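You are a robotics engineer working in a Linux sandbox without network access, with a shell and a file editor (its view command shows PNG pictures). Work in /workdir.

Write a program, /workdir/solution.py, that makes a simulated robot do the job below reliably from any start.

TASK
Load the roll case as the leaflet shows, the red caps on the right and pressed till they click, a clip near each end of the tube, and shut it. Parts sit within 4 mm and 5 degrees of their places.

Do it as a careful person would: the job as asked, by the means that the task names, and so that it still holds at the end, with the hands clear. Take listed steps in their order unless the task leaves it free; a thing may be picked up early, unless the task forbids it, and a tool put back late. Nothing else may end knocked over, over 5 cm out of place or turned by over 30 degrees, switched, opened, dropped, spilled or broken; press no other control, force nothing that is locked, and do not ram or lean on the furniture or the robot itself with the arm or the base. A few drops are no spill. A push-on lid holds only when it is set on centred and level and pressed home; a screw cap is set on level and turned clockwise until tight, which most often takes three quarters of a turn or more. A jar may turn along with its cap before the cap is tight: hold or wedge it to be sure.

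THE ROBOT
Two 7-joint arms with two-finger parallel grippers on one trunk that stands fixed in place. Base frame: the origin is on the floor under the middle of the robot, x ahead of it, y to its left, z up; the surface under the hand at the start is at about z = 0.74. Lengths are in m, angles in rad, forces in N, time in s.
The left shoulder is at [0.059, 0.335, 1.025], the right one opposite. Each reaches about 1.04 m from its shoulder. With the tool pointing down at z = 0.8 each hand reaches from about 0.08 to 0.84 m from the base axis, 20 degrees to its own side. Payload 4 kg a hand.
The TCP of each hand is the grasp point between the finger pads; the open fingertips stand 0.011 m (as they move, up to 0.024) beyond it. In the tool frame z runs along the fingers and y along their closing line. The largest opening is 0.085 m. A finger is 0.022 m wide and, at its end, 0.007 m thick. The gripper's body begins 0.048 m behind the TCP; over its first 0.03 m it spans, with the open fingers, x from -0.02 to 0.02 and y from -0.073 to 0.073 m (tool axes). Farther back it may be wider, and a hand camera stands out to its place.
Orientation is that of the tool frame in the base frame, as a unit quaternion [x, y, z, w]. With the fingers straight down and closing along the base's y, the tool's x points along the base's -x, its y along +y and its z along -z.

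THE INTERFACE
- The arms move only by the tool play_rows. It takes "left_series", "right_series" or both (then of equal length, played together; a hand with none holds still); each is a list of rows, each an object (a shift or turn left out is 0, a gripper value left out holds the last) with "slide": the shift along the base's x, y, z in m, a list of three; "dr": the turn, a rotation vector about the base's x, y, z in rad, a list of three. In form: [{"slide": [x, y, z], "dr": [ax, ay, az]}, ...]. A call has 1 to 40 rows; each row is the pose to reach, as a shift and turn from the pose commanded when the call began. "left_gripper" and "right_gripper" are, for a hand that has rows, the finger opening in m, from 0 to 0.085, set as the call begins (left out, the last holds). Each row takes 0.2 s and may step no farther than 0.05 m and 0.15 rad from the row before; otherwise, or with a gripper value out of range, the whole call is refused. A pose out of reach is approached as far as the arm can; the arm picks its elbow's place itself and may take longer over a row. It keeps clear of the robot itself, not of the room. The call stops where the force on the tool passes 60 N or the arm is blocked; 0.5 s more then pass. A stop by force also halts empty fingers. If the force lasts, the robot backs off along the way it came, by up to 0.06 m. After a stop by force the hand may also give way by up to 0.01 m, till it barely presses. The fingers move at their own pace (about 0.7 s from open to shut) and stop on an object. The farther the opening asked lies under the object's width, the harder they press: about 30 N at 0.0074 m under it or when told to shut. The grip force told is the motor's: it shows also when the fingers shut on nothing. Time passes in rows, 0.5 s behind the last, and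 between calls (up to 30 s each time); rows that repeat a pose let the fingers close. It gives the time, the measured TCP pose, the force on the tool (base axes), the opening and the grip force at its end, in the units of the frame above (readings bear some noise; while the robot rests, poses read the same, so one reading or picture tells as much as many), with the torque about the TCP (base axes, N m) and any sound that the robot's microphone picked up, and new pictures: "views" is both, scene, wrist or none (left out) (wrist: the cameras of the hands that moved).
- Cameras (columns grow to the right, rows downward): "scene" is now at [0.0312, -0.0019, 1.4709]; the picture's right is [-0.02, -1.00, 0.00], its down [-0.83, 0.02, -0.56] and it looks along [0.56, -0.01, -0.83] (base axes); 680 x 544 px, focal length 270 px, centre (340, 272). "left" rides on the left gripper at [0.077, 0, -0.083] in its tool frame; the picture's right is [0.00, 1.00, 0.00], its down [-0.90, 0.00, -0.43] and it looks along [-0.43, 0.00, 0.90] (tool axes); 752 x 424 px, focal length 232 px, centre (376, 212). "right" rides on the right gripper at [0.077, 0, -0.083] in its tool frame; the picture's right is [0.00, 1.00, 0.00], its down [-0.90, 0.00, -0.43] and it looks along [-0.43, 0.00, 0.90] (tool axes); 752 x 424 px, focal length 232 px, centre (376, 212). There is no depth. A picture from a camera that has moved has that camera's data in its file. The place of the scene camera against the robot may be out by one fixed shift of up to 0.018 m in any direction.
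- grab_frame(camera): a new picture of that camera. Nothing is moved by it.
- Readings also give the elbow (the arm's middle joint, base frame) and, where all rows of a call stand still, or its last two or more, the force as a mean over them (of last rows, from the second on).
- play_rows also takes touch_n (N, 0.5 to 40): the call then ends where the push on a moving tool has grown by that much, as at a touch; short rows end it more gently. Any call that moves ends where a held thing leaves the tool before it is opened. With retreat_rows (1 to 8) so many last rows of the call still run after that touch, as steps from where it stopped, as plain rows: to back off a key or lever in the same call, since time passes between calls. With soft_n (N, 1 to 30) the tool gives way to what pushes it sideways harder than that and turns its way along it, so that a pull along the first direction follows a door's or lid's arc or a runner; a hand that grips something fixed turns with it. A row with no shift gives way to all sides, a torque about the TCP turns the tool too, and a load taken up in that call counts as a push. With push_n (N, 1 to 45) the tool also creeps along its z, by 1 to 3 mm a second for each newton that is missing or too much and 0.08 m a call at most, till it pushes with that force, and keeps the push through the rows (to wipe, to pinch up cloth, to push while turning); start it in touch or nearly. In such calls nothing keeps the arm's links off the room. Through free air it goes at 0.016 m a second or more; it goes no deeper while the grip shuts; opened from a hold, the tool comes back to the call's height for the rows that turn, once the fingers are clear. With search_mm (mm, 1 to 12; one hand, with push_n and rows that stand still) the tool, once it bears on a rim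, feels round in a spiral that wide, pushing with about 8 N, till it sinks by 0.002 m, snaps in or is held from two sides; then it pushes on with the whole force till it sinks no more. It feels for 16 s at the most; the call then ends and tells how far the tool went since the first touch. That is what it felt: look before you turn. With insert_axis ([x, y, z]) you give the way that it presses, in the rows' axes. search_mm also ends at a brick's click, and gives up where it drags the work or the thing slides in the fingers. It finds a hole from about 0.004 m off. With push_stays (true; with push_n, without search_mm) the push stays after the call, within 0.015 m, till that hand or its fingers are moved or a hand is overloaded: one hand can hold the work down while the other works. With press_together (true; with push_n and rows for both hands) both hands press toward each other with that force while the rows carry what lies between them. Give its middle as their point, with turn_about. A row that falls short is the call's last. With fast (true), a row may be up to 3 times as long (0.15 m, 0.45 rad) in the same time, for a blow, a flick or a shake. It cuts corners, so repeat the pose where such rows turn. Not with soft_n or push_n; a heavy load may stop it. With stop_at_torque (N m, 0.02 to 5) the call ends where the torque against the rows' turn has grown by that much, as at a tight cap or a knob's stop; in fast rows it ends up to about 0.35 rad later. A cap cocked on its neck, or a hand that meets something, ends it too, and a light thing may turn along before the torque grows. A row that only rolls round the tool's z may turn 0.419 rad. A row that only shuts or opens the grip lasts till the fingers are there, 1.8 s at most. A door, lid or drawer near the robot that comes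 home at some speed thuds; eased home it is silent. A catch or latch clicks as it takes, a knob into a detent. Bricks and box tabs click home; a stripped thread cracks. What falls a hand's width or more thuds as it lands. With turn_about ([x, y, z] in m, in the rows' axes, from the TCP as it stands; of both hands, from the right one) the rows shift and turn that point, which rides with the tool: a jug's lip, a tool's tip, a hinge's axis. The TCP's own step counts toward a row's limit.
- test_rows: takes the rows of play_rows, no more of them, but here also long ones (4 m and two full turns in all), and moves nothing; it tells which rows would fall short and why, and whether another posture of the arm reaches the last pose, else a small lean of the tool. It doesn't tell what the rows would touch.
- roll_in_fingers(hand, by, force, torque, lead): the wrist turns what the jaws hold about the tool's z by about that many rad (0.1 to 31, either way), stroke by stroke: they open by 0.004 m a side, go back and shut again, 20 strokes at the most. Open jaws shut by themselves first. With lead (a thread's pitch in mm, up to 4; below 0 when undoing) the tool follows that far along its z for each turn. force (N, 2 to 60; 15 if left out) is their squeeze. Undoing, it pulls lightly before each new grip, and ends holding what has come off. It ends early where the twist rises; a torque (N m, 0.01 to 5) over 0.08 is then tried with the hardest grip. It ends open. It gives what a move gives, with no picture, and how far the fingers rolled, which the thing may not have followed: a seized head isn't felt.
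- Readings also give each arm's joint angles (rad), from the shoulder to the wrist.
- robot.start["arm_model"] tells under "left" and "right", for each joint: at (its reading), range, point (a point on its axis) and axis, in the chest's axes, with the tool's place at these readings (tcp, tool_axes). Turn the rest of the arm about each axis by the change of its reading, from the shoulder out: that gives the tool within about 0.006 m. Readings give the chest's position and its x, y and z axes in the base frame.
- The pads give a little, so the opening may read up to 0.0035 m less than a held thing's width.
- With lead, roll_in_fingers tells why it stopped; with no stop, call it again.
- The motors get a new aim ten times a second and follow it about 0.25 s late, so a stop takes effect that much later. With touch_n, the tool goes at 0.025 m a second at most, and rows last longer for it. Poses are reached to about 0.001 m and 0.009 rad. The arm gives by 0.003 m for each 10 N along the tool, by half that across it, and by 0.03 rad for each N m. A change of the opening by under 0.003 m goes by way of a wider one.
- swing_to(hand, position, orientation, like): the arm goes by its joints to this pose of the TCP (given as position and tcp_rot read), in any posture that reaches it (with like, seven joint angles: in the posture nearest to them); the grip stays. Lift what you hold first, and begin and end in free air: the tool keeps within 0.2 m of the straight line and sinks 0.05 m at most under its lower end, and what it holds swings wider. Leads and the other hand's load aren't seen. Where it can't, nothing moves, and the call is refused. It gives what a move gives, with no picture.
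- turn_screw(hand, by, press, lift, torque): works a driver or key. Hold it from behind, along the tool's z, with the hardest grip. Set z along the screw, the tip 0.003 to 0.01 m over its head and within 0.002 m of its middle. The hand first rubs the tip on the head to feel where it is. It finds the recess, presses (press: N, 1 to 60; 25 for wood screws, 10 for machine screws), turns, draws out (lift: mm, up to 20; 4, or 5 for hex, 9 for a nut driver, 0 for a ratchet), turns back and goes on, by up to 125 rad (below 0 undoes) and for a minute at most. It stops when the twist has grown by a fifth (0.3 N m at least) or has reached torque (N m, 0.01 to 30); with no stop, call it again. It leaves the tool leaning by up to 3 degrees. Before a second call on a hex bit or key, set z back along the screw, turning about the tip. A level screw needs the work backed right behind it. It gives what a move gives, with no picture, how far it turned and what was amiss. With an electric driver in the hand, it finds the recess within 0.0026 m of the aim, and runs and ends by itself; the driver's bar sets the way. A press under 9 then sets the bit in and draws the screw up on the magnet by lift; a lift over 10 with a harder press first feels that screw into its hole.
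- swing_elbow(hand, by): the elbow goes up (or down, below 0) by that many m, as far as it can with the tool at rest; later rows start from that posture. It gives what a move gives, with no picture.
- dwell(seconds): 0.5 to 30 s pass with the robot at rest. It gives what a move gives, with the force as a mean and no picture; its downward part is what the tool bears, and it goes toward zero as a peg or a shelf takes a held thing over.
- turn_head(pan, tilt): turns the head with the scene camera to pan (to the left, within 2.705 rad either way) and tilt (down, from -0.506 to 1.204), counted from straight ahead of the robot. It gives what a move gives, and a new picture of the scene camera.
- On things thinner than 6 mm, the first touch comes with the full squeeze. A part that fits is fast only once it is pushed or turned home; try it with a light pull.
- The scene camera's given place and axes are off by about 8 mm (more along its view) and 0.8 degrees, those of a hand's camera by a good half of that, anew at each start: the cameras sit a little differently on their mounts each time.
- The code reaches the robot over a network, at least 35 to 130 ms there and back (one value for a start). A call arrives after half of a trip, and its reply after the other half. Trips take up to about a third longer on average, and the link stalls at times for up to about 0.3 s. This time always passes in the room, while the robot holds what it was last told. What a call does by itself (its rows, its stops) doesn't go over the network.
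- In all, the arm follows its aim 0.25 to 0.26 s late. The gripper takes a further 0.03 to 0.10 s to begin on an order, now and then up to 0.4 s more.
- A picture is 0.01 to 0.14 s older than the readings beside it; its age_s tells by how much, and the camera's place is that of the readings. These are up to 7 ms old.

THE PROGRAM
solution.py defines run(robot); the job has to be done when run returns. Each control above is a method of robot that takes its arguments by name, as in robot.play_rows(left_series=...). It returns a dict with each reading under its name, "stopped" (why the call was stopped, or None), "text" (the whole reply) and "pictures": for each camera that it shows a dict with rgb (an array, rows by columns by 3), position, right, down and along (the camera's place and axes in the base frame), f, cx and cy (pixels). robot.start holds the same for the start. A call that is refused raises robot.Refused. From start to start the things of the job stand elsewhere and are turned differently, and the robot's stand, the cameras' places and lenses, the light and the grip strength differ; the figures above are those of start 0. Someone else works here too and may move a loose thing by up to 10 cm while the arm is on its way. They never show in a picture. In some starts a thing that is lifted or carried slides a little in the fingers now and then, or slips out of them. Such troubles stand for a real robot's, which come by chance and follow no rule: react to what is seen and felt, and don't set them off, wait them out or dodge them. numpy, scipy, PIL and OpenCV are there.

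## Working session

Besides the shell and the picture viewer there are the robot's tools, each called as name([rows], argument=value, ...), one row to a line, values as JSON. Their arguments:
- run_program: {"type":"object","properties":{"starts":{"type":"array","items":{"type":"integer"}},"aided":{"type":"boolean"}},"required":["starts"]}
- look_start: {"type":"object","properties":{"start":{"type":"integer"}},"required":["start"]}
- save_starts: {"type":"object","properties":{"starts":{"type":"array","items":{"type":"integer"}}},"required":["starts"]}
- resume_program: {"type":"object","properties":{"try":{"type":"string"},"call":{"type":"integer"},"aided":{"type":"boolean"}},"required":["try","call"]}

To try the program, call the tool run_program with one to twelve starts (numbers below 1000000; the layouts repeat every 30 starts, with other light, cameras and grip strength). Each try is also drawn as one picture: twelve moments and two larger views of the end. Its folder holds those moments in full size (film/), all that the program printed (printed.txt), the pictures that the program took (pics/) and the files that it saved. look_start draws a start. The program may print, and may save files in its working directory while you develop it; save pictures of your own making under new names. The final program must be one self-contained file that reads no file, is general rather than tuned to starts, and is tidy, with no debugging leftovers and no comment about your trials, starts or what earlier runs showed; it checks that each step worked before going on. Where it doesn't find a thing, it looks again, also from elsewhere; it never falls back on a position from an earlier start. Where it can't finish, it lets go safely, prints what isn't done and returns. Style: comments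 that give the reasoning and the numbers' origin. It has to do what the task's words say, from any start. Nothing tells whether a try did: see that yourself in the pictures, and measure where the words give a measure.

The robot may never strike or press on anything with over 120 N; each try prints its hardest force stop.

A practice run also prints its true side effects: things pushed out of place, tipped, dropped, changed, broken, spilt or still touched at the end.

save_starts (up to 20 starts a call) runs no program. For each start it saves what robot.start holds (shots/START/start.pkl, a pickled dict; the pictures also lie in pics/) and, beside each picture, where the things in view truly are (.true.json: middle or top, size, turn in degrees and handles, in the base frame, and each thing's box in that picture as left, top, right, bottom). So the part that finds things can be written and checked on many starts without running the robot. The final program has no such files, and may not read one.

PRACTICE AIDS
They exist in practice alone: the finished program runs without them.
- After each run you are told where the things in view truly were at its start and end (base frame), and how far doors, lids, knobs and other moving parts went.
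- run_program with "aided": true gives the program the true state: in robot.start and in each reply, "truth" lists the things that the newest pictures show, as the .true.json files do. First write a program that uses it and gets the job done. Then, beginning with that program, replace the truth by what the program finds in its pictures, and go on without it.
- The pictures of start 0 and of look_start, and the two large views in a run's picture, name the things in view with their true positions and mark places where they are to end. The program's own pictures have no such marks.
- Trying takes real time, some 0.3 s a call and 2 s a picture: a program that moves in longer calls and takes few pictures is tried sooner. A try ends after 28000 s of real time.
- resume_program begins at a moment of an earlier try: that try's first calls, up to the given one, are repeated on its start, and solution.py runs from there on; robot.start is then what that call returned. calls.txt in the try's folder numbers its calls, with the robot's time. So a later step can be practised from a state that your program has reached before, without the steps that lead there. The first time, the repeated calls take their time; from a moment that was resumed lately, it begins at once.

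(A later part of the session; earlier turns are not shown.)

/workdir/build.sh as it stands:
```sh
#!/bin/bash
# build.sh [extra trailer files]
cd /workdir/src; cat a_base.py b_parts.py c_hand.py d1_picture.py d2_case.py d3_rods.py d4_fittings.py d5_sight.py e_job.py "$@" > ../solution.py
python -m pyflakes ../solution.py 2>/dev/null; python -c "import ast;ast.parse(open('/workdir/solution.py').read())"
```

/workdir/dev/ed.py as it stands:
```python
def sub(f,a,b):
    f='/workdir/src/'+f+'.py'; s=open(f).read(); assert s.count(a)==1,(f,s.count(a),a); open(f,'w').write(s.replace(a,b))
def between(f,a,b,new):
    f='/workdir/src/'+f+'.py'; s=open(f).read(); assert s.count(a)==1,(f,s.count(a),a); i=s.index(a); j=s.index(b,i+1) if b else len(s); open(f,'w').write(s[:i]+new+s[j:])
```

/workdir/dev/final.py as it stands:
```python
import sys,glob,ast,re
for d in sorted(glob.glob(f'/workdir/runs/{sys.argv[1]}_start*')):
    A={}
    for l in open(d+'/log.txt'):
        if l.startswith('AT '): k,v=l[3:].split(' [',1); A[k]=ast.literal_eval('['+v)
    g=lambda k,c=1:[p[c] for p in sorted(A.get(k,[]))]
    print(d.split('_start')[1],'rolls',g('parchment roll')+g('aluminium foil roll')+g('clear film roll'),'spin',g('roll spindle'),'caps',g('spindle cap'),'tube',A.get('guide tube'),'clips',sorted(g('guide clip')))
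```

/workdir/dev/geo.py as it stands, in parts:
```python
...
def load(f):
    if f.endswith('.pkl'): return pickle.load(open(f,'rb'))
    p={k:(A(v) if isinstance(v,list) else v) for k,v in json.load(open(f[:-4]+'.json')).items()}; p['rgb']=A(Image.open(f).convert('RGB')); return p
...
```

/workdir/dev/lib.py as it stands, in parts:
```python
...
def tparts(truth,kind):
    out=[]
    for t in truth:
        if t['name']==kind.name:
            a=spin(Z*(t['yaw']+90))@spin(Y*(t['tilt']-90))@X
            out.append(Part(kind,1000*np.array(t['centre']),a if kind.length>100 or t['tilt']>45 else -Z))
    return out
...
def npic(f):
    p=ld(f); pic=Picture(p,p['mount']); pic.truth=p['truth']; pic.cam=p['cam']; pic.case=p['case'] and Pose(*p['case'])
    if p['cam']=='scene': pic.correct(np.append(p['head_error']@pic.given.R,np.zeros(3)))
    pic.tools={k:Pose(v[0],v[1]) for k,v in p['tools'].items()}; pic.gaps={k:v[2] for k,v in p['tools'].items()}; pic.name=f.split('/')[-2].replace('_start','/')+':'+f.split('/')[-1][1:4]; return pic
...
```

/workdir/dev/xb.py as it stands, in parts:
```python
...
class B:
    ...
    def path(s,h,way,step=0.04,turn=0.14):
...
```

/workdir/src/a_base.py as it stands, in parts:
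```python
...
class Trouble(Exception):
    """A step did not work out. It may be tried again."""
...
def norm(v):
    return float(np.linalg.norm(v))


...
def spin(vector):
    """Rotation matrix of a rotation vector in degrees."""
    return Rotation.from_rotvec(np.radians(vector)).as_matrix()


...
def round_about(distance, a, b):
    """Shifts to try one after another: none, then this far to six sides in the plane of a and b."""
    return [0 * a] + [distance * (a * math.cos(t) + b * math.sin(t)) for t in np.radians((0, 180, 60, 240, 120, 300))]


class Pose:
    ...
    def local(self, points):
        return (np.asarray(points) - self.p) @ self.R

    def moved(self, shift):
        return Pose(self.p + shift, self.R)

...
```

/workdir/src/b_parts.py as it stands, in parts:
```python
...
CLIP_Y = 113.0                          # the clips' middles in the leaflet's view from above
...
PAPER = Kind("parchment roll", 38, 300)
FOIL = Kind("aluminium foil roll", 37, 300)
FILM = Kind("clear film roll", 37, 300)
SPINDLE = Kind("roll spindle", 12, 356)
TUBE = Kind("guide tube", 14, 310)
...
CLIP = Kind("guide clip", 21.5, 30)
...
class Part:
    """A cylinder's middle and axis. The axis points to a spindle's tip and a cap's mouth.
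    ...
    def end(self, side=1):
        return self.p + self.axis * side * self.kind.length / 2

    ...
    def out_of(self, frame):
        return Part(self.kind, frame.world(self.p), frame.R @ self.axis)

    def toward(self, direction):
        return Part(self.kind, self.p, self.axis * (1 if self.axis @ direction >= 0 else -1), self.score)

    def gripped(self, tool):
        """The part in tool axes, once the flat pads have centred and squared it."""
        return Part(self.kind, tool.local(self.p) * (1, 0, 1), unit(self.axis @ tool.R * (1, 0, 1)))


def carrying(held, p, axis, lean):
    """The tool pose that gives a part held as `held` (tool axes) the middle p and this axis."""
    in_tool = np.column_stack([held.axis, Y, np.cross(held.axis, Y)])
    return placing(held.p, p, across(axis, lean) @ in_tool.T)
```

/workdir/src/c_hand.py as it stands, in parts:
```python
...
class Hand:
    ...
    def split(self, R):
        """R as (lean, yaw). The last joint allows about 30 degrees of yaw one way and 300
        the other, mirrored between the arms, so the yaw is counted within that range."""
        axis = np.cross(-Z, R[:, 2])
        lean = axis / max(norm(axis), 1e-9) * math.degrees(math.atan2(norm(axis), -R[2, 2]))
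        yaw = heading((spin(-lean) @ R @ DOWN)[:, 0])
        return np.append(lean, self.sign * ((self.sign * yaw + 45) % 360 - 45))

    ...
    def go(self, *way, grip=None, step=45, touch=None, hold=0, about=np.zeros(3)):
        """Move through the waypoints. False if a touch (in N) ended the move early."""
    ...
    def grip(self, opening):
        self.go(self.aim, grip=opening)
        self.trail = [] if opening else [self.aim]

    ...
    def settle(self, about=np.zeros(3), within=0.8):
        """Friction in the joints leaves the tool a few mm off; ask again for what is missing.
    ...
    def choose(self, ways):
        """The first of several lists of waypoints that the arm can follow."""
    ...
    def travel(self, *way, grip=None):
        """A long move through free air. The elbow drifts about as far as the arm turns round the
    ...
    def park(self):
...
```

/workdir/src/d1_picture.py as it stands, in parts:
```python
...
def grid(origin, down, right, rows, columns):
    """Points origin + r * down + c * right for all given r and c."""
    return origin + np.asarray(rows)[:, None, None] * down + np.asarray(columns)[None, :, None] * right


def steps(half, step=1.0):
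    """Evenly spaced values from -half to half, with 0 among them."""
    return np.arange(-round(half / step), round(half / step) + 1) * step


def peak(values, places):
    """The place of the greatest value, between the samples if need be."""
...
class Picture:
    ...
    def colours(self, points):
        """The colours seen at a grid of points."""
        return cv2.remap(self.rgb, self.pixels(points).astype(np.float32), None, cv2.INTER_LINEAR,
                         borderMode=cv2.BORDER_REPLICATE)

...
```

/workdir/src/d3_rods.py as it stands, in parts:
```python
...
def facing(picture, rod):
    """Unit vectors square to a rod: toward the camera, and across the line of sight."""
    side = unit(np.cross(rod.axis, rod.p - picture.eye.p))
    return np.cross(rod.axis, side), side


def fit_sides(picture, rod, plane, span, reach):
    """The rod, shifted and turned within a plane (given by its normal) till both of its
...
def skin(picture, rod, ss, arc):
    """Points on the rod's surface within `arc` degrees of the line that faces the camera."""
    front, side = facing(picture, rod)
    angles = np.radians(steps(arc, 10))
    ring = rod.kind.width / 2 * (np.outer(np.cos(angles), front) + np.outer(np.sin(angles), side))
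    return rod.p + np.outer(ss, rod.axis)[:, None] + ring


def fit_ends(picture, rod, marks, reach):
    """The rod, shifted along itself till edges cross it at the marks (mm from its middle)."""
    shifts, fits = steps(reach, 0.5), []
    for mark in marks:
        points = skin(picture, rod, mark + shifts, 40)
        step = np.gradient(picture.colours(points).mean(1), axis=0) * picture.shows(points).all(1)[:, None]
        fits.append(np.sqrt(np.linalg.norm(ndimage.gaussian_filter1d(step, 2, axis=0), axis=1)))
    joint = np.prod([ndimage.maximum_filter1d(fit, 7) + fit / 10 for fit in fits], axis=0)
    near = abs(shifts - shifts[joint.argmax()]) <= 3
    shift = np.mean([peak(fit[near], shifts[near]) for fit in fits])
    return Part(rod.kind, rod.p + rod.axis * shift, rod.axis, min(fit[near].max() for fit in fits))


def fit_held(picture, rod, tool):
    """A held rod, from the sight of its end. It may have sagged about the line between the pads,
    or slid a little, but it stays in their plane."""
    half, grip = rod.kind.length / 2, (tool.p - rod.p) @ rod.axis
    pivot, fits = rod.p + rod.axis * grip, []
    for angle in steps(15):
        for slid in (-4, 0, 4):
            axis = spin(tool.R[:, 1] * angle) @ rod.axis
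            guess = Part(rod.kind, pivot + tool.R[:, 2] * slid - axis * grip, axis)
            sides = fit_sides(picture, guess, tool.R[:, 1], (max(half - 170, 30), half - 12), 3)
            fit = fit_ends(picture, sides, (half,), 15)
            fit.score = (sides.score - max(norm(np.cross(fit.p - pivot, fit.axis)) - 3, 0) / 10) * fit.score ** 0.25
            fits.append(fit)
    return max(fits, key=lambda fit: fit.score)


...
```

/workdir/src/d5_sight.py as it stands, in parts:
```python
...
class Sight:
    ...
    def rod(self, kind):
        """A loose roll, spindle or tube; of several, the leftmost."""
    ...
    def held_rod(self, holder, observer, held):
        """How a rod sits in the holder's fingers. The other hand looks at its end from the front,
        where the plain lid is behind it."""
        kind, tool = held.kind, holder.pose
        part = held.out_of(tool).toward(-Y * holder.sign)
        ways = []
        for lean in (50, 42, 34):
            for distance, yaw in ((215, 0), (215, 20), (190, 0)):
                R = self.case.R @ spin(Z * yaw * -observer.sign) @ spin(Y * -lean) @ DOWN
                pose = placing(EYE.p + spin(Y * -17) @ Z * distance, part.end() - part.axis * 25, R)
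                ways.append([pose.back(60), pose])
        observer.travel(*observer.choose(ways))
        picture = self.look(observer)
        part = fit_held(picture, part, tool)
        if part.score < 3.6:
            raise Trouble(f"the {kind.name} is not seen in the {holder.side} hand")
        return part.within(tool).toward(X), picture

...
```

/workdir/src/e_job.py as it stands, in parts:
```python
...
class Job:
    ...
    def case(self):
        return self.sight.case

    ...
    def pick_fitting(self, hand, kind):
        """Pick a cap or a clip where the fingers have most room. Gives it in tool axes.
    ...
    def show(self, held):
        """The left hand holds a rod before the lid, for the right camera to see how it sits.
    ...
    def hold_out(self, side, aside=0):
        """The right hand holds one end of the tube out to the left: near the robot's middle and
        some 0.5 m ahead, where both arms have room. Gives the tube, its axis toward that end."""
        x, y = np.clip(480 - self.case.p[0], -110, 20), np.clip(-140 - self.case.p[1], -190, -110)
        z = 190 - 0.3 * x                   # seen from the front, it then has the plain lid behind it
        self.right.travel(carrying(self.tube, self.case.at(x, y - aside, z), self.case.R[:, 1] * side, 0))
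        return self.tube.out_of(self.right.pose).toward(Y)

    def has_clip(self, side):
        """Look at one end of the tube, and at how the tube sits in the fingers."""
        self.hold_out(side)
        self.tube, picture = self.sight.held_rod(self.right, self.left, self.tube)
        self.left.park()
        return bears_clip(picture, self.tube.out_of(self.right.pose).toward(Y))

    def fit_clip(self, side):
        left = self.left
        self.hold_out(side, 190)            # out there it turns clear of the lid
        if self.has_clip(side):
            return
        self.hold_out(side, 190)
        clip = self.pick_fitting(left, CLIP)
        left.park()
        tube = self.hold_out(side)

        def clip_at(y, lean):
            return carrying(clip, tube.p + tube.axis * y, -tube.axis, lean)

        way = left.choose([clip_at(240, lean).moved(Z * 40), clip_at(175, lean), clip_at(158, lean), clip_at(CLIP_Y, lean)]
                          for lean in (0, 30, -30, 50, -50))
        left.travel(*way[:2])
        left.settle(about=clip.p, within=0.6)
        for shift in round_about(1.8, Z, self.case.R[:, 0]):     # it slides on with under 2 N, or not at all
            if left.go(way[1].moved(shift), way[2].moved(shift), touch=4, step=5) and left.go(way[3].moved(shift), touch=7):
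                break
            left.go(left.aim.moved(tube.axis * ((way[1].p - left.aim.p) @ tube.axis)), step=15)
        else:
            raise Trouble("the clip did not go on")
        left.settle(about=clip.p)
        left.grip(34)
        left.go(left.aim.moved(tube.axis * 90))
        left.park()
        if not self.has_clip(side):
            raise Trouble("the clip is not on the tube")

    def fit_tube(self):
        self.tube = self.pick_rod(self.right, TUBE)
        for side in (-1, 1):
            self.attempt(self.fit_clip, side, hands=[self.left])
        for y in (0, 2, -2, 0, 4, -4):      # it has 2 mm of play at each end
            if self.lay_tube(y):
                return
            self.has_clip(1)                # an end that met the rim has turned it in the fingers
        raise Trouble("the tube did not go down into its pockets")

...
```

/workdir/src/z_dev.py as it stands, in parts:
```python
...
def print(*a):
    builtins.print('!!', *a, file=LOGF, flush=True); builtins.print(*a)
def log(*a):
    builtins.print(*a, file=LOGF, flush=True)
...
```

```bash
cd /workdir; cat > dev/t30.py <<'E'
exec(open('/workdir/dev/lib.py').read())
import pickle
D=[]
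for f in sorted(glob.glob('/workdir/runs/03[0-6]_*/p*heldrod.pkl')+glob.glob('/workdir/runs/02[6-9]_*/p*heldrod.pkl')):
    try: p=npic(f)
    except Exception as e: continue
    hold='left' if p.cam=='right' else 'right'; tool=p.tools[hold]; sign=1 if hold=='left' else -1
    c=[q for k in (PAPER,FOIL,FILM,SPINDLE,TUBE) for q in tparts(p.truth,k)]
    if not c: continue
    q=min(c,key=lambda q:norm(tool.local(q.p)*[0.1,1,1]-[0,0,15]))
    if norm(tool.local(q.p)*[0.1,1,1]-[0,0,15])>30: continue
    q=q.toward(-Y*sign)
    # truth has rounded angles: take the sign of the tilt that agrees with the picture
    best=None
    for s in (1,-1):
        g=Part(q.kind,q.p,q.axis*[1,1,s]); g=g.gripped(tool).out_of(tool); g.p=q.p
        r=fit_sides(p,g,tool.R[:,1],(max(q.kind.length/2-170,30),q.kind.length/2-12),6)
        if best is None or r.score>best.score: best=r
    best.p=best.p+best.axis*((q.p-best.p)@best.axis)
    D.append((f,best.kind.name,best.p,best.axis,best.score))
pickle.dump(D,open('/workdir/dev/held.pkl','wb')); print(len(D))
E
python dev/t30.py
cat > dev/t31.py <<'E'
exec(open('/workdir/dev/lib.py').read())
D=pickle.load(open('/workdir/dev/held.pkl','rb')); K={k.name:k for k in (PAPER,FOIL,FILM,SPINDLE,TUBE)}
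def curves(p,rod,reach=22):
    shifts=steps(reach,0.5); pts=skin(p,rod,rod.kind.length/2+shifts,40); c=p.colours(pts)
    old=np.linalg.norm(ndimage.gaussian_filter1d(np.gradient(c.mean(1),axis=0),2,axis=0),axis=1)
    pts=skin(p,rod,rod.kind.length/2+shifts,70); c=p.colours(pts)
    g=np.linalg.norm(ndimage.gaussian_filter1d(np.gradient(c,axis=0),2,axis=0),axis=2)
    g3=np.linalg.norm(ndimage.gaussian_filter1d(np.gradient(c,axis=0),4,axis=0),axis=2)
    return shifts,{'old':np.sqrt(old),'abs':np.sqrt(g.mean(1)),'root':np.sqrt(g).mean(1),'root4':np.sqrt(g3).mean(1)}
R={}
for f,k,P,A,s in D:
    p=npic(f); rod=Part(K[k],P,A); sh,cs=curves(p,rod)
    for n,c in cs.items():
        near=abs(sh)<=3; far=abs(sh)>5
        R.setdefault((k,n),[]).append((peak(c[near],sh[near]),c[near].max()/c[far].max(),c[near].max(),p.name))
for (k,n),v in sorted(R.items()):
    e=np.array([x[:3] for x in v]); w=sorted(v,key=lambda x:x[1])[:3]
    print(k[:10],n,len(v),'err',e[:,0].mean().round(2),e[:,0].std().round(2),'ratio',np.percentile(e[:,1],[0,2,10,50]),'min',e[:,2].min().round(1),[x[3] for x in w])
E
python dev/t31.py
```

```text
411
aluminium  abs 35 err -0.53 0.61 ratio [2.09 2.2  2.42 3.61] min 3.8 ['035/71:034', '036/82:034', '034/67:034']
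aluminium  old 35 err -0.27 0.64 ratio [3.1  3.11 3.48 5.14] min 3.0 ['031/68:034', '036/81:034', '036/70:034']
aluminium  root 35 err -0.57 0.62 ratio [2.35 2.42 2.67 4.02] min 3.5 ['035/71:034', '036/82:034', '034/64:034']
aluminium  root4 35 err -0.76 0.71 ratio [1.48 1.59 1.76 2.32] min 2.7 ['034/67:034', '035/71:034', '036/82:034']
clear film abs 34 err -0.43 0.45 ratio [3.44 3.7  4.24 4.95] min 4.2 ['036/82:049', '035/73:049', '031/68:049']
clear film old 34 err -0.44 0.46 ratio [4.47 4.66 5.31 6.29] min 4.6 ['031/68:049', '035/73:049', '036/82:049']
clear film root 34 err -0.42 0.44 ratio [3.6  4.05 4.48 5.62] min 4.0 ['036/82:049', '031/68:049', '035/70:049']
clear film root4 34 err -0.31 0.45 ratio [2.67 2.67 2.94 3.32] min 2.6 ['035/71:049', '036/77:049', '036/82:049']
guide tube abs 190 err 0.19 0.55 ratio [0.69 0.95 1.27 1.81] min 1.9 ['036/81:159', '035/71:093', '036/81:115']
guide tube old 190 err 0.35 0.53 ratio [0.61 0.98 1.37 1.93] min 1.2 ['036/81:115', '036/81:137', '036/85:093']
guide tube root 190 err 0.18 0.53 ratio [0.63 0.9  1.29 1.97] min 1.3 ['035/71:093', '036/81:159', '036/81:115']
guide tube root4 190 err 0.23 0.75 ratio [0.57 0.73 1.12 1.61] min 1.0 ['035/71:093', '036/81:137', '036/81:159']
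parchment  abs 35 err -0.65 0.58 ratio [2.77 2.87 3.73 5.  ] min 3.2 ['036/82:019', '031/68:019', '026/2:016']
parchment  old 35 err -0.52 0.59 ratio [2.71 2.75 3.53 4.98] min 3.0 ['036/82:019', '031/68:019', '036/78:019']
parchment  root 35 err -0.66 0.58 ratio [2.75 2.87 3.77 5.2 ] min 3.1 ['036/82:019', '031/68:019', '026/2:016']
parchment  root4 35 err -0.63 0.57 ratio [1.97 2.14 2.3  3.02] min 2.4 ['036/80:019', '036/82:019', '026/2:016']
roll spind abs 117 err -0.93 1.23 ratio [0.73 0.77 0.83 0.93] min 2.2 ['034/67:058', '036/78:041', '035/71:056']
roll spind old 117 err -0.18 0.52 ratio [1.   1.07 1.36 1.89] min 2.2 ['035/70:026', '036/85:041', '035/71:056']
roll spind root 117 err -1.88 1.22 ratio [0.63 0.66 0.71 0.84] min 1.6 ['036/81:041', '035/70:026', '036/78:041']
roll spind root4 117 err -2.17 1.0 ratio [0.66 0.68 0.72 0.83] min 1.5 ['035/71:041', '035/77:056', '035/72:026']
```

```bash
cd /workdir; cat > dev/t32.py <<'E'
exec(open('/workdir/dev/t31.py').read().split('R={}')[0])
out=[]
for f,k,P,A,s in D:
    if k in ('guide tube','roll spindle'):
        p=npic(f); rod=Part(K[k],P,A); sh,cs=curves(p,rod); c=cs['old']; near=abs(sh)<=3; far=abs(sh)>5
        front,side=facing(p,rod)
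        out.append((k,c[near].max()/c[far].max(),p.name,p.colours(grid(rod.end(),side,rod.axis,steps(16,.25),steps(40,.25)))))
ims=[]
for k,n in (('guide tube',12),('roll spindle',6)):
    for o in sorted([o for o in out if o[0]==k],key=lambda o:o[1])[:n]: print(o[:3]); ims.append(o[3])
show(ims,3,1)
E
python dev/t32.py
```

```text
('guide tube', np.float32(0.60809875), '036/81:115')
('guide tube', np.float32(0.8447189), '036/81:137')
('guide tube', np.float32(0.84864116), '036/85:093')
('guide tube', np.float32(0.9011081), '034/63:107')
('guide tube', np.float32(0.9989622), '035/90:100')
('guide tube', np.float32(1.1102668), '031/74:092')
('guide tube', np.float32(1.1490458), '036/80:087')
('guide tube', np.float32(1.1575121), '031/68:100')
('guide tube', np.float32(1.1649313), '035/90:101')
('guide tube', np.float32(1.2076652), '034/63:108')
('guide tube', np.float32(1.2101897), '036/81:094')
('guide tube', np.float32(1.2104502), '036/81:159')
('roll spindle', np.float32(1.0024612), '035/70:026')
('roll spindle', np.float32(1.0141411), '036/85:041')
('roll spindle', np.float32(1.0675629), '035/71:056')
('roll spindle', np.float32(1.0700825), '036/70:044')
('roll spindle', np.float32(1.1080964), '036/70:059')
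('roll spindle', np.float32(1.1959777), '035/70:041')
```

View /workdir/dev/a.png

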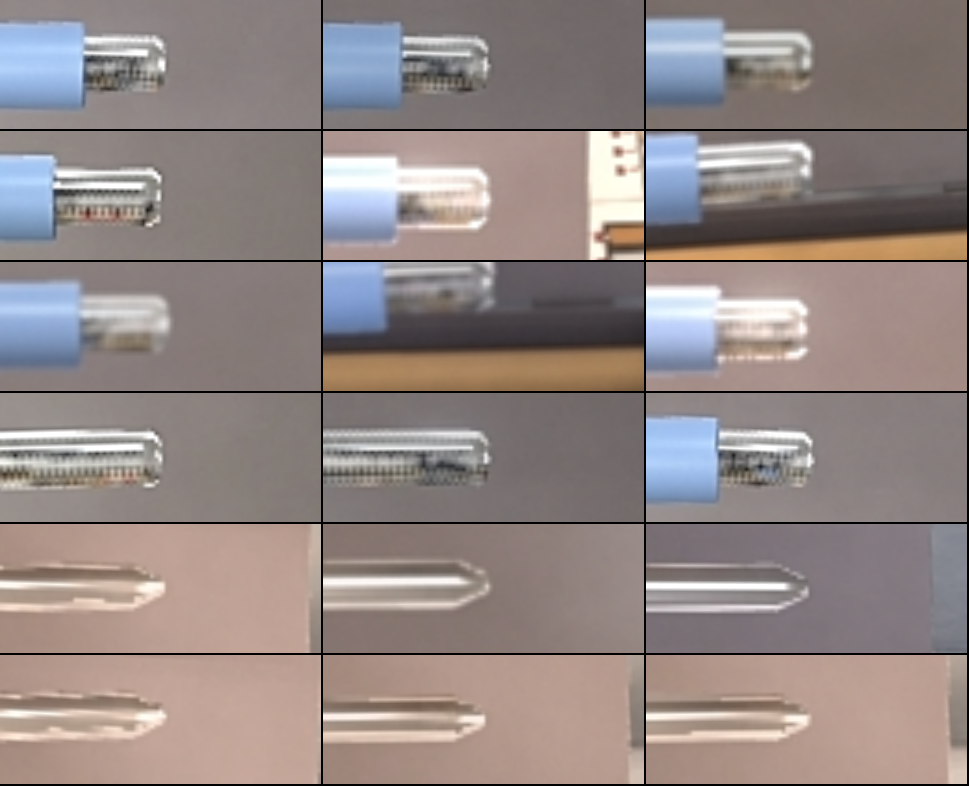

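```bash
cd /workdir; cat > dev/t33.py <<'E'
exec(open('/workdir/dev/t31.py').read().split('def curves')[0])
def curves(p,rod,reach=22):
    shifts=steps(reach,0.5); pts=skin(p,rod,rod.kind.length/2+shifts,40); c=p.colours(pts)
    old=np.sqrt(np.linalg.norm(ndimage.gaussian_filter1d(np.gradient(c.mean(1),axis=0),2,axis=0),axis=1))
    out={'old':old}
    for arc in (40,70):
        V=np.linalg.norm(p.colours(skin(p,rod,rod.kind.length/2+shifts+5,arc)).std(1),axis=1)
        V=ndimage.uniform_filter1d(V,7)
        for c0 in (10,25): out[f'v{arc}_{c0}']=old/np.sqrt(1+V/c0)
    return shifts,out
R={}
for f,k,P,A,s in D:
    p=npic(f); rod=Part(K[k],P,A); sh,cs=curves(p,rod)
    for n,c in cs.items():
        near=abs(sh)<=3; far=abs(sh)>5
        R.setdefault((k if 'tube' in k or 'spin' in k else 'roll',n),[]).append((peak(c[near],sh[near]),c[near].max()/c[far].max(),c[near].max(),p.name))
for (k,n),v in sorted(R.items()):
    e=np.array([x[:3] for x in v]); w=sorted(v,key=lambda x:x[1])[:3]
    print(k[:10],n,len(v),'err',e[:,0].mean().round(2),e[:,0].std().round(2),'ratio',np.percentile(e[:,1],[0,2,10,50]),'min',e[:,2].min().round(1),[x[3] for x in w])
E
python dev/t33.py
```

```text
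guide tube old 190 err 0.35 0.53 ratio [0.61 0.98 1.37 1.93] min 1.2 ['036/81:115', '036/81:137', '036/85:093']
guide tube v40_10 190 err 0.35 0.53 ratio [1.14 2.24 3.13 4.49] min 0.6 ['031/68:100', '031/74:092', '036/81:115']
guide tube v40_25 190 err 0.35 0.53 ratio [1.16 1.63 2.33 3.3 ] min 0.8 ['036/81:115', '031/68:100', '031/74:092']
guide tube v70_10 190 err 0.37 0.49 ratio [1.17 2.3  3.2  4.7 ] min 0.5 ['031/68:100', '031/74:092', '036/81:115']
guide tube v70_25 190 err 0.37 0.49 ratio [1.19 1.68 2.41 3.47] min 0.7 ['031/68:100', '036/81:115', '031/74:092']
roll old 104 err -0.41 0.58 ratio [2.71 3.1  3.95 5.5 ] min 3.0 ['036/82:019', '031/68:019', '031/68:034']
roll v40_10 104 err -0.4 0.58 ratio [2.93 3.33 4.22 6.09] min 2.6 ['031/68:019', '036/78:019', '036/82:019']
roll v40_25 104 err -0.41 0.58 ratio [2.85 3.22 4.2  6.02] min 2.8 ['031/68:019', '036/82:019', '031/68:034']
roll v70_10 104 err -0.4 0.58 ratio [2.97 3.29 4.24 6.12] min 2.5 ['031/68:019', '036/78:019', '036/82:019']
roll v70_25 104 err -0.41 0.58 ratio [2.87 3.2  4.22 6.03] min 2.8 ['031/68:019', '036/82:019', '031/68:034']
roll spind old 117 err -0.18 0.52 ratio [1.   1.07 1.36 1.89] min 2.2 ['035/70:026', '036/85:041', '035/71:056']
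roll spind v40_10 117 err -0.17 0.52 ratio [1.85 2.14 2.59 3.82] min 2.0 ['035/71:056', '036/85:041', '036/70:059']
roll spind v40_25 117 err -0.17 0.52 ratio [1.45 1.67 2.09 3.02] min 2.1 ['035/71:056', '036/85:041', '036/70:059']
roll spind v70_10 117 err -0.17 0.52 ratio [1.7  2.   2.44 3.73] min 2.0 ['035/71:056', '036/85:041', '036/70:059']
roll spind v70_25 117 err -0.17 0.52 ratio [1.38 1.6  2.03 2.96] min 2.1 ['035/71:056', '036/85:041', '036/70:059']
```

```bash
cd /workdir; python - <<'E'
import glob,re
for f in sorted(glob.glob('runs/03[56]_*/log.txt')):
    out=[];cur=None
    for l in open(f):
        if l.startswith('STEP'):
            n=l.split()[1]; cur=[n,0] ; out.append(cur)
        elif cur and 'stopped in row' in l and (cur[0]!='fit_clip' or l[0]=='l'): cur[1]+=1
    print(f[5:16],'clip',[c for n,c in out if n=='fit_clip'][:4],'lay',[c for n,c in out if n=='lay_tube'],'cap',[c for n,c in out if n=='press_cap'],'thr',[c for n,c in out if n=='thread_spindle'],'push',[c for n,c in out if n=='push_spindle'])
E
python dev/final.py 036
```

```text
035_start64 clip [0, 0] lay [] cap [1, 1, 1] thr [0, 0, 1] push [1, 1, 1]
035_start69 clip [0, 0] lay [] cap [1, 1, 1] thr [0, 0, 0] push [0, 1, 1]
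035_start70 clip [4, 0, 0, 0] lay [] cap [1, 1, 0] thr [0, 0, 0] push [3, 1, 2]
035_start71 clip [0, 0] lay [] cap [0, 0, 0, 0] thr [0, 0, 0] push [1, 0, 1]
035_start72 clip [0, 0] lay [] cap [1, 1, 1] thr [0, 0, 0] push [1, 0, 1]
035_start73 clip [0, 0] lay [] cap [1, 0, 0] thr [0, 0, 0] push [1, 1, 1]
035_start75 clip [0, 0] lay [] cap [1, 1, 1] thr [0, 0, 1, 1, 0] push [3, 0, 1]
035_start76 clip [0, 0] lay [] cap [1, 1, 1] thr [0, 0, 0] push [1, 1, 1]
035_start77 clip [0, 0] lay [] cap [0, 0, 0] thr [0, 0, 0] push [0, 0, 1]
035_start90 clip [0, 0, 0, 0] lay [] cap [1, 0, 0] thr [0, 0, 0] push [1, 0, 1]
036_start70 clip [0, 0] lay [2] cap [0, 0, 0] thr [0, 1, 0] push [1, 1, 1]
036_start75 clip [0, 0] lay [2] cap [1, 1, 1] thr [0, 0, 0] push [1, 1, 1]
036_start77 clip [0, 0] lay [2] cap [1, 1, 1] thr [0, 0, 0] push [1, 0, 1]
036_start78 clip [0, 0] lay [2] cap [1, 0, 1] thr [0, 0, 0] push [1, 0, 1]
036_start79 clip [0, 0] lay [2] cap [0, 1, 1] thr [0, 0, 0] push [1, 1, 1]
036_start80 clip [2, 0] lay [2] cap [0, 0, 0] thr [0, 0, 0] push [0, 0, 1]
036_start81 clip [6, 0, 0, 0] lay [] cap [1, 0, 1] thr [0, 0, 0] push [0, 0, 0]
036_start82 clip [0, 0] lay [2] cap [1, 0, 0] thr [0, 0, 0] push [1, 1, 0]
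036_start83 clip [0, 0] lay [2] cap [1, 1, 1] thr [0, 0, 0] push [1, 1, 1]
036_start84 clip [0, 0] lay [2] cap [0, 0, 0] thr [0, 0, 0] push [1, 0, 1]
036_start85 clip [0, 0] lay [2] cap [1, 1, 1] thr [0, 0, 0] push [1, 0, 1]
036_start90 clip [0, 0] lay [2] cap [0, 0, 1] thr [0, 0, 0] push [1, 0, 1]
70 rolls [1.8, -1.1, 0.1] spin [0.1, 0.8, 0.8] caps [-172.6, -172.8, -173.0] tube [[-89.3, 0.0, 52.0]] clips [-113.8, 113.8]
75 rolls [0.6, 1.1, 1.0] spin [0.8, 1.1, -0.4] caps [-171.5, -172.2, -172.7] tube [[-89.8, 0.5, 52.0]] clips [-113.1, 113.0]
77 rolls [0.6, 1.0, -0.5] spin [0.5, 1.0, 0.6] caps [-172.6, -172.0, -171.4] tube [[-89.4, 0.7, 52.0]] clips [-112.3, 110.8]
78 rolls [0.7, 0.8, 0.7] spin [0.7, 0.7, 0.8] caps [-171.7, -171.7, -171.7] tube [[-89.8, -0.6, 52.0]] clips [-113.9, 113.6]
79 rolls [1.2, 0.8, 0.2] spin [0.2, 0.7, 1.3] caps [-172.4, -171.8, -171.3] tube [[-89.6, 0.1, 52.0]] clips [-113.2, 111.5]
80 rolls [-0.0, -0.3, 0.2] spin [0.3, 0.6, 0.1] caps [-173.1, -172.8, -172.3] tube [[-88.7, -0.3, 52.0]] clips [-114.2, 110.6]
81 rolls [1.5, 0.3, 1.1] spin [1.1, 0.3, 0.5] caps [-172.3, -172.1, -171.9] tube [[-89.0, -361.3, 28.0]] clips [-368.8, -75.9]
82 rolls [0.7, -0.6, 1.1] spin [1.1, 0.4, 0.6] caps [-172.1, -171.8, -171.6] tube [[-89.6, 0.1, 52.0]] clips [-115.0, 112.3]
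83 rolls [0.8, 0.5, 0.2] spin [1.2, 0.7, 1.1] caps [-172.8, -172.3, -171.9] tube [[-88.7, 0.6, 52.0]] clips [-114.3, 111.6]
84 rolls [1.5, 1.0, -0.5] spin [0.5, 1.0, 0.5] caps [-172.6, -172.0, -172.5] tube [[-88.9, 0.1, 52.0]] clips [-112.9, 112.2]
85 rolls [0.3, 1.4, 1.5] spin [0.5, 1.4, -0.7] caps [-172.5, -171.6, -173.7] tube [[-88.6, -1.4, 52.0]] clips [-112.4, 112.6]
90 rolls [1.5, -0.2, 1.9] spin [1.0, 0.8, 1.5] caps [-172.2, -171.4, -171.6] tube [[-89.8, 1.0, 52.0]] clips [-113.1, 114.1]
```

```bash
cd /workdir; cat dev/ed.py; python - <<'E'
import sys; sys.path.insert(0,'/workdir/dev')
from ed import *
sub('d3_rods','''def fit_ends(picture, rod, marks, reach):
    """The rod, shifted along itself till edges cross it at the marks (mm from its middle)."""
''','''def fit_ends(picture, rod, marks, reach, plain=False):
    """The rod, shifted along itself till edges cross it at the marks (mm from its middle).
    Where the ground is plain, an edge with the rod's stripes beyond it is only a reflection."""
''')
sub('d3_rods','''        fits.append(np.sqrt(np.linalg.norm(ndimage.gaussian_filter1d(step, 2, axis=0), axis=1)))
''','''        edge = np.linalg.norm(ndimage.gaussian_filter1d(step, 2, axis=0), axis=1)
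        stripes = np.linalg.norm(picture.colours(points + rod.axis * 5).std(1), axis=1)
        fits.append(np.sqrt(edge / (1 + plain * ndimage.uniform_filter1d(stripes, 7) / 10)))
''')
sub('d3_rods','fit_ends(picture, sides, (half,), 15)','fit_ends(picture, sides, (half,), 15, plain=True)')
E
cat > dev/t34.py <<'E'
exec(open('/workdir/dev/t31.py').read().split('def curves')[0])
from multiprocessing import Pool
def one(d):
    f,k,P,A,s=d; p=npic(f); rod=Part(K[k],P,A); tool=p.tools['left' if p.cam=='right' else 'right']
    rng=np.random.default_rng(len(f)+int(P[0]*10)); grip=(tool.p-rod.p)@rod.axis; pivot=rod.p+rod.axis*grip
    axis=spin(tool.R[:,1]*rng.uniform(-6,6))@rod.axis
    g=Part(rod.kind,pivot-axis*(grip+rng.uniform(-8,8))+tool.R[:,2]*rng.uniform(-2,2),axis)
    r=fit_held(p,g,tool); return k,p.name,(r.end()-rod.end())@tool.R,r.score
with Pool(8) as P: R=P.map(one,D)
for k in K:
    v=[r for r in R if r[0]==k]; e=np.array([r[2] for r in v]); print(k,len(v),e.mean(0),e.std(0),'score',np.percentile([r[3] for r in v],[0,5,50]))
for r in R:
    if abs(r[2]).max()>2.5 or r[3]<3.8: print(r)
E
nproc; time python dev/t34.py
```

```text
def sub(f,a,b):
    f='/workdir/src/'+f+'.py'; s=open(f).read(); assert s.count(a)==1,(f,s.count(a),a); open(f,'w').write(s.replace(a,b))
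def between(f,a,b,new):
    f='/workdir/src/'+f+'.py'; s=open(f).read(); assert s.count(a)==1,(f,s.count(a),a); i=s.index(a); j=s.index(b,i+1) if b else len(s); open(f,'w').write(s[:i]+new+s[j:])
2
parchment roll 35 [-0.51  0.    0.13] [0.59 0.   0.32] score [4.19 4.27 4.92]
aluminium foil roll 35 [-0.26  0.   -0.14] [0.64 0.   0.48] score [4.28 5.03 6.28]
clear film roll 34 [-0.42 -0.    0.12] [0.45 0.   0.47] score [5.34 5.66 7.11]
roll spindle 117 [-0.18  0.    0.11] [0.52 0.   0.56] score [3.76 4.33 5.52]
guide tube 190 [-0.05 -0.   -0.32] [0.6  0.   1.17] score [4.12 4.53 6.15]
('guide tube', '031/68:094', array([ 0.8 ,  0.  , -6.45]), np.float32(5.621857))
('guide tube', '031/68:100', array([  1.64,  -0.  , -11.95]), np.float32(4.6285257))
('guide tube', '031/74:092', array([-0.76,  0.  , -7.15]), np.float32(4.8403773))
('guide tube', '036/75:082', array([-0.44, -0.  , -2.62]), np.float32(4.511672))
('roll spindle', '036/79:041', array([ 0.76, -0.  , -0.19]), np.float32(3.7648175))
real	1m25.334s
user	2m45.587s
sys	0m0.609s
```

```bash
cd /workdir; python - <<'E'
import sys; sys.path.insert(0,'/workdir/dev')
from ed import *
sub('d5_sight','if part.score < 3.6:','if part.score < 3.3:')
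between('e_job','    def fit_clip(self, side):','    def fit_tube(self):','''    def fit_clip(self, side):
        left = self.left
        self.hold_out(side, 190)            # out there it turns clear of the lid
        if self.has_clip(side):
            return
        self.hold_out(side, 190)
        clip = self.pick_fitting(left, CLIP)
        left.park()
        for shift in round_about(1.8, Z, self.case.R[:, 0]):
            if self.slide_clip_on(clip, self.hold_out(side), shift):
                break
            self.has_clip(side)             # the touch may have turned the tube in the fingers
        else:
            raise Trouble("the clip did not go on")
        if not self.has_clip(side):
            raise Trouble("the clip is not on the tube")

    def slide_clip_on(self, clip, tube, shift):
        """The clip meets the tube's end at 170 mm from its middle, and slides on with under 2 N
        or not at all. Tells whether it did; if not, the left hand still holds it."""
        left = self.left

        def clip_at(y, lean):
            return carrying(clip, tube.p + tube.axis * y + shift, -tube.axis, lean)

        way = left.choose([clip_at(240, lean).moved(Z * 40), clip_at(186, lean), clip_at(158, lean), clip_at(CLIP_Y, lean)]
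                          for lean in (0, 30, -30, 50, -50))
        left.travel(*way[:2])
        left.settle(about=clip.p, within=0.6)
        slid = left.go(way[2], touch=4, step=5) and left.go(way[3], touch=7)
        if slid:
            left.settle(about=clip.p)
            left.grip(34)
        left.go(left.aim.moved(tube.axis * ((way[1].p - left.aim.p) @ tube.axis + 15)))
        left.park()
        return slid

''')
E
cat src/d2_case.py src/d4_fittings.py
```

```text
# ---------------------------------------------------------------- finding the case
# PAPER, FOIL and FILM are printed in white on the dark floor of the case. They give its
# place, and seen from several sides they also give the hand cameras' errors on their mounts.

PRINT_Z = 6.3
WORDS = ((79, 48), (21, 37), (-37, 38))     # x and half length of each word, 20 mm tall
LETTERS = vec((80.8, 40.7), (78.1, 21.6), (80.9, 2.5), (78.9, -16.9), (79.8, -37.7),
              (22.8, 29.5), (21.1, 4.8), (21.1, -12.7), (18.4, -24.4),
              (-35.2, 30.5), (-37.0, 13.7), (-39.7, 1.9), (-36.9, -25.4))


def floor_of(case, xs, ys):
    return grid(case.at(0, 0, PRINT_Z), case.R[:, 0], case.R[:, 1], xs, ys)


def find_print(picture, guess, reach, turn):
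    """The case's pose that fits the three words best, within reach (mm) and turn of a guess."""
    xs, ys = steps(94, 2), steps(76, 2)
    bars = sum(np.outer(abs(xs - x) <= 10, abs(ys) <= half) for x, half in WORDS)[xs > -70]
    bars = cv2.GaussianBlur(bars.astype(np.float32), None, 1)
    best = 0.0, None
    for angle in steps(turn, 2):
        case = Pose(guess.p, guess.R @ spin(Z * angle))
        us, vs = steps(94 + reach, 2)[np.sum(xs <= -70):], steps(76 + reach, 2)
        grey = cv2.morphologyEx(picture.colours(floor_of(case, us, vs)).min(2), cv2.MORPH_CLOSE, np.ones((5, 5)))
        fit = cv2.matchTemplate(grey, bars, cv2.TM_CCOEFF_NORMED)
        i, j = np.unravel_index(fit.argmax(), fit.shape)
        if fit[i, j] > best[0]:
            shift = case.R @ vec(peak(fit[:, j], steps(reach, 2)), peak(fit[i], steps(reach, 2)), 0)
            best = fit[i, j], case.moved(shift)
    if best[0] < 0.55:
        raise Trouble("the case's print is not in sight")
    return best[1]


def find_letters(picture, case):
    """The letters that stand alone near their places: their points in the case, and pixels."""
    xs, ys = steps(100, 0.5), steps(64, 0.5)
    floor = floor_of(case, xs, ys)
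    grey = picture.colours(floor).mean(2)
    strokes = cv2.morphologyEx(grey, cv2.MORPH_TOPHAT, np.ones((25, 25), np.uint8))
    brightest = np.maximum(cv2.dilate(cv2.blur(strokes, (3, 3)), np.ones((31, 31), np.uint8)), 40)
    _, _, stats, middles = cv2.connectedComponentsWithStats((strokes > brightest / 2).astype(np.uint8))
    found = []
    for (_, _, width, height, _), (column, row) in zip(stats[1:], middles[1:]):
        spot = vec(xs[0] + row / 2, ys[0] + column / 2)
        k = np.argmin(np.hypot(*(LETTERS - spot).T))
        if norm(LETTERS[k] - spot) < 6 and 34 < height < 48 and width < 56:
            found.append((np.append(LETTERS[k], PRINT_Z), picture.pixels(case.at(*spot, PRINT_Z))))
    return found


def adjust(case, views):
    """The case's pose and the cameras' errors that explain the letters of all views best.
    `views` has a list of (picture, letters) for each camera. Also gives the misfit in pixels."""
    def unpack(v):
        return Pose(case.p + vec(v[0], v[1], 0), case.R @ spin(Z * v[2])), v[3:].reshape(-1, 6)

    def misfit(v):
        pose, mounts = unpack(v)
        errors = [v[3:] / np.tile((20, 20, 20, 2, 2, 2), len(views))]
        for mount, pictures in zip(mounts, views):
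            for picture, letters in pictures:
                picture.correct(mount)
                points, pixels = map(np.array, zip(*letters))
                errors.append((picture.pixels(pose.world(points)) - pixels).ravel())
        return np.concatenate(errors)

    fit = optimize.least_squares(misfit, np.zeros(3 + 6 * len(views)), loss="soft_l1", f_scale=0.4)
    return *unpack(fit.x), float(np.median(abs(misfit(fit.x))))


def case_edges():
    """Points on the edges that show from above and in front, loaded or not, and their directions."""
    top = HINGE + spin(Y * LID_OPEN) @ (-X * (LID - 2))
    lines = [((-108, -WALL, 0), (-108, WALL, 0)), ((-108, -157, 35), (-108, 157, 35)), (top - Y * WALL, top + Y * WALL)]
    for side in (1, -1):
        y = side * WALL
        lines += [(HINGE + Y * (y + side), top + Y * (y + side)), ((-108, y, 0), (-108, y, RIM))]
        lines += [((a, y, RIM), (b, y, RIM)) for a, b in ((-108, -50), (-24, 8), (34, 66), (92, 108))]
    return np.array([(a + unit(b - a) * run, unit(b - a)) for a, b in np.array(lines, float)
                     for run in np.arange(4, norm(b - a), 16 if a[1] != b[1] else 8)]).transpose(1, 0, 2)


def fit_case(picture, guess, reach, turn, marks=None):
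    """The case's pose, within reach (mm) and turn of a guess, that puts its edges on the picture's.
    Also gives how well it does, and the contrasts across the edges there. With such marks from an
    earlier picture, it is these that are matched: one edge then cannot be taken for another."""
    points, directions = case_edges()
    shown = picture.shows(guess.world(points))[:, None]
    # The lid is as bright as the table; it stands out by its purple tint.
    look = cv2.GaussianBlur(picture.rgb @ np.float32([[0.33, 3], [0.33, -3], [0.33, 0]]), (0, 0), 0.6)
    slopes = np.dstack(np.gradient(look, axis=(0, 1)))
    best = guess, -1.0, None
    for step in (4, 1, 0.25):               # each round searches more finely about the best of the one before
        shifts = grid(0, X, Y, steps(reach, step), steps(reach, step)).reshape(-1, 1, 3)
        for case in [Pose(best[0].p, best[0].R @ spin(Z * angle)) for angle in steps(turn, step / 2.5)]:
            spots = case.world(points)
            along = picture.pixels(spots + directions @ case.R.T) - picture.pixels(spots)
            along = along * shown / np.hypot(*along.T)[:, None]
            found = cv2.remap(slopes, picture.pixels(spots + shifts).astype(np.float32), None, cv2.INTER_LINEAR)
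            edge = found[..., :2] * along[:, :1] - found[..., 2:] * along[:, 1:]
            edge /= np.linalg.norm(edge, axis=2, keepdims=True) + 5
            fit = np.linalg.norm(edge, axis=2).mean(1) if marks is None else (edge * marks).sum((1, 2)) / np.sum(marks ** 2)
            if fit.max() > best[1]:
                best = case.moved(shifts[fit.argmax(), 0]), fit.max(), edge[fit.argmax()]
        reach, turn = min(reach, step * 1.5), min(turn, step * 0.6)
    return best


def rim_shift(picture, case, x):
    """How far to the left of their places a picture shows the side walls, whose tops are lighter
    than their inner faces. That is what remains of the camera's error near this x."""
    ts, found = steps(5, 0.25), []
    for side in (1, -1):
        points = grid(case.at(x, side * (WALL - 5), RIM), case.R[:, 0], case.R[:, 1], steps(3), ts)
        found.append(peak(side * ndimage.gaussian_filter1d(picture.colours(points).mean((0, 2)), 3, order=1), ts))
    return np.mean(found) if np.ptp(found) < 4 else 0.0


# ---------------------------------------------------------------- finding caps and clips

def tint(kind, rgb):
    """How red (for a cap) or blue (for a clip) a colour is, whatever its brightness.
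    Counting blue with red keeps out the tan of the parchment and of the fittings' tray."""
    red, green, blue = np.moveaxis(rgb, -1, 0)
    return (red + blue - 2 * green if kind is CAP else 3 * (blue - red)) / (red + green + blue + 90)


def spot_fittings(picture, kind, centre, reach):
    """Small patches of this kind's colour on the level of the centre, the clearest first."""
    points = grid(centre, X, Y, steps(reach, 2), steps(reach, 2))
    colour, seen = tint(kind, picture.colours(points)), picture.shows(points)
    if kind is CLIP:                        # fill its bore, through which the ground may show
        colour = cv2.morphologyEx(cv2.GaussianBlur(colour, (0, 0), 0.7), cv2.MORPH_CLOSE, np.ones((9, 9)))
    colour = cv2.GaussianBlur(colour, (0, 0), 2.5 if kind is CLIP else 2)
    ground = np.maximum(cv2.morphologyEx(colour, cv2.MORPH_OPEN, np.ones((25, 25))), np.median(colour[seen]))
    score = (colour - ground) * seen
    parts = []
    for i, j in np.argwhere((score > 0.06) & (score == cv2.dilate(score, np.ones((11, 11))))):
        near = np.s_[max(i - 8, 0):i + 9, max(j - 8, 0):j + 9]
        parts.append(Part(kind, points[near][score[near] > score[i, j] / 2].mean(0), -Z, score[i, j]))
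    return sorted(parts, key=lambda part: -part.score)


def outline(picture, part):
    """48 pixels spread evenly round a part's silhouette, and the outward directions there."""
    front, side = facing(picture, part)
    angles = np.radians(np.arange(0, 360, 10))
    ring = part.kind.width / 2 * (np.outer(np.cos(angles), front) + np.outer(np.sin(angles), side))
    hull = cv2.convexHull(picture.pixels([part.end(1) + ring, part.end(-1) + ring]).reshape(-1, 2).astype(np.float32))
    hull = np.vstack([hull[:, 0], hull[0]])
    run = np.append(0, np.cumsum(np.hypot(*np.diff(hull, axis=0).T)))
    pixels = np.column_stack([np.interp(np.arange(48) / 48 * run[-1], run, c) for c in hull.T])
    along = np.roll(pixels, -1, 0) - np.roll(pixels, 1, 0)
    return pixels, along[:, ::-1] * (1, -1) / np.hypot(*along.T)[:, None]


def match_outline(picture, part, reach):
    """Slide a part's silhouette over the picture, by up to reach (mm), to where it has edges all
    round and the part's colour within. Gives the part there, at the same height."""
    pixels, outward = outline(picture, part)
    shifts = steps(reach * picture.f / picture.eye.local(part.p)[2], 0.5)
    slides = grid(0, vec(1, 0), vec(0, 1), shifts, shifts).reshape(-1, 1, 2)
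    inner, outer = (cv2.remap(picture.rgb, (pixels + slides + outward * d).astype(np.float32), None, cv2.INTER_LINEAR)
                    for d in (-1.2, 1.2))
    edge = np.sqrt(np.minimum(np.linalg.norm(inner - outer, axis=2), 90)) / 10
    fit = (edge + np.clip(tint(part.kind, inner) - tint(part.kind, outer), -0.2, 0.2) * 2).mean(1).reshape(len(shifts), -1)
    i, j = np.unravel_index(fit.argmax(), fit.shape)
    pixel = picture.pixels(part.p) + (peak(fit[:, j], shifts), peak(fit[i], shifts))
    return Part(part.kind, picture.spot(pixel, part.p[2]), part.axis, fit[i, j])


def fit_fitting(pictures, part, reach):
    """The part moved to where it fits all pictures."""
    for limit in (reach, 3):
        seen = [match_outline(picture, part, limit) for picture in pictures]
        part = Part(part.kind, meeting(pictures, [q.p for q in seen]), part.axis, min(q.score for q in seen))
    return part


def bears_clip(picture, tube):
    """Whether a blue stretch, more than half a clip long, is on the end the tube's axis points to."""
    ss = steps(170)
    points = skin(picture, Part(CLIP, tube.p, tube.axis), ss, 30)
    blue = tint(CLIP, picture.colours(points).mean(1))
    return np.sum((blue > np.median(blue) + 0.12) & picture.shows(points).all(1) & (ss > 30)) > CLIP.length * 0.6


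def clip_places(picture, tube):
    """How far from the laid tube's middle its clips are. From above their blue may be washed out,
    but their flanks stand out from the dark case. The near end of a flank runs on into the
    clip's end face, so it is the far end that is measured."""
    ss, eye = steps(150, 0.5), (picture.eye.p - tube.p) @ tube.axis
    flanks = picture.colours(skin(picture, Part(CLIP, tube.p, tube.axis), ss, 50)[:, [0, -1]])[..., 2].mean(1)
    dark, light = np.percentile(flanks, (50, 92))
    labels, count = ndimage.label(flanks > max((dark + light) / 2, dark + 30))
    stretches = [ss[labels == k + 1] - eye for k in range(count)]
    ends = [max(stretch, key=abs) for stretch in stretches if np.ptp(stretch) > CLIP.length * 0.6]
    return [eye + end - math.copysign(CLIP.length / 2 - 0.4, end) for end in ends]      # 0.4: its rounded rim


def finger_room(fittings, pose, opening):
    """The least gap between the open fingers, 22 by 12 mm each at a fitting's height, and these fittings."""
    gaps = [np.hypot(*np.maximum(abs(pose.local(part.p + Z * 8)[:2]) - (11, opening / 2 + 12), 0)) - part.kind.width / 2
            for part in fittings]
    return min(gaps, default=99)


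def clutter(picture, part, pose):
    """How much is in the way of the open fingers: the edges in their footprints, seen from above."""
    ahead = unit(np.cross(pose.R[:, 1], -Z))
    foot = vec(*pose.at(0, 0, FINGER)[:2], TABLE + 9)
    near = part.kind.width / 2 + 3
    worst = 0.0
    for side in (1, -1):
        patch = picture.colours(grid(foot, ahead, pose.R[:, 1] * side, steps(15), np.arange(near, near + 14)))
        patch = np.log(cv2.GaussianBlur(patch, (0, 0), 0.8) + 20)
        worst = max(worst, np.percentile(np.linalg.norm(np.gradient(patch, axis=(0, 1)), axis=(0, 3)), 95))
    return worst
```

```bash
cd /workdir; python - <<'E'
import sys; sys.path.insert(0,'/workdir/dev')
from ed import *
sub('e_job',"@ tube.axis + 15)))","@ tube.axis + 15)), step=20)")
E
./build.sh z_dev.py; python -c "import ast;ast.parse(open('solution.py').read())"; df -h /workdir | tail -1; du -sh runs
```

```text
/dev/vda        252G  7.3G   74G   9% /
5.7G	runs
```

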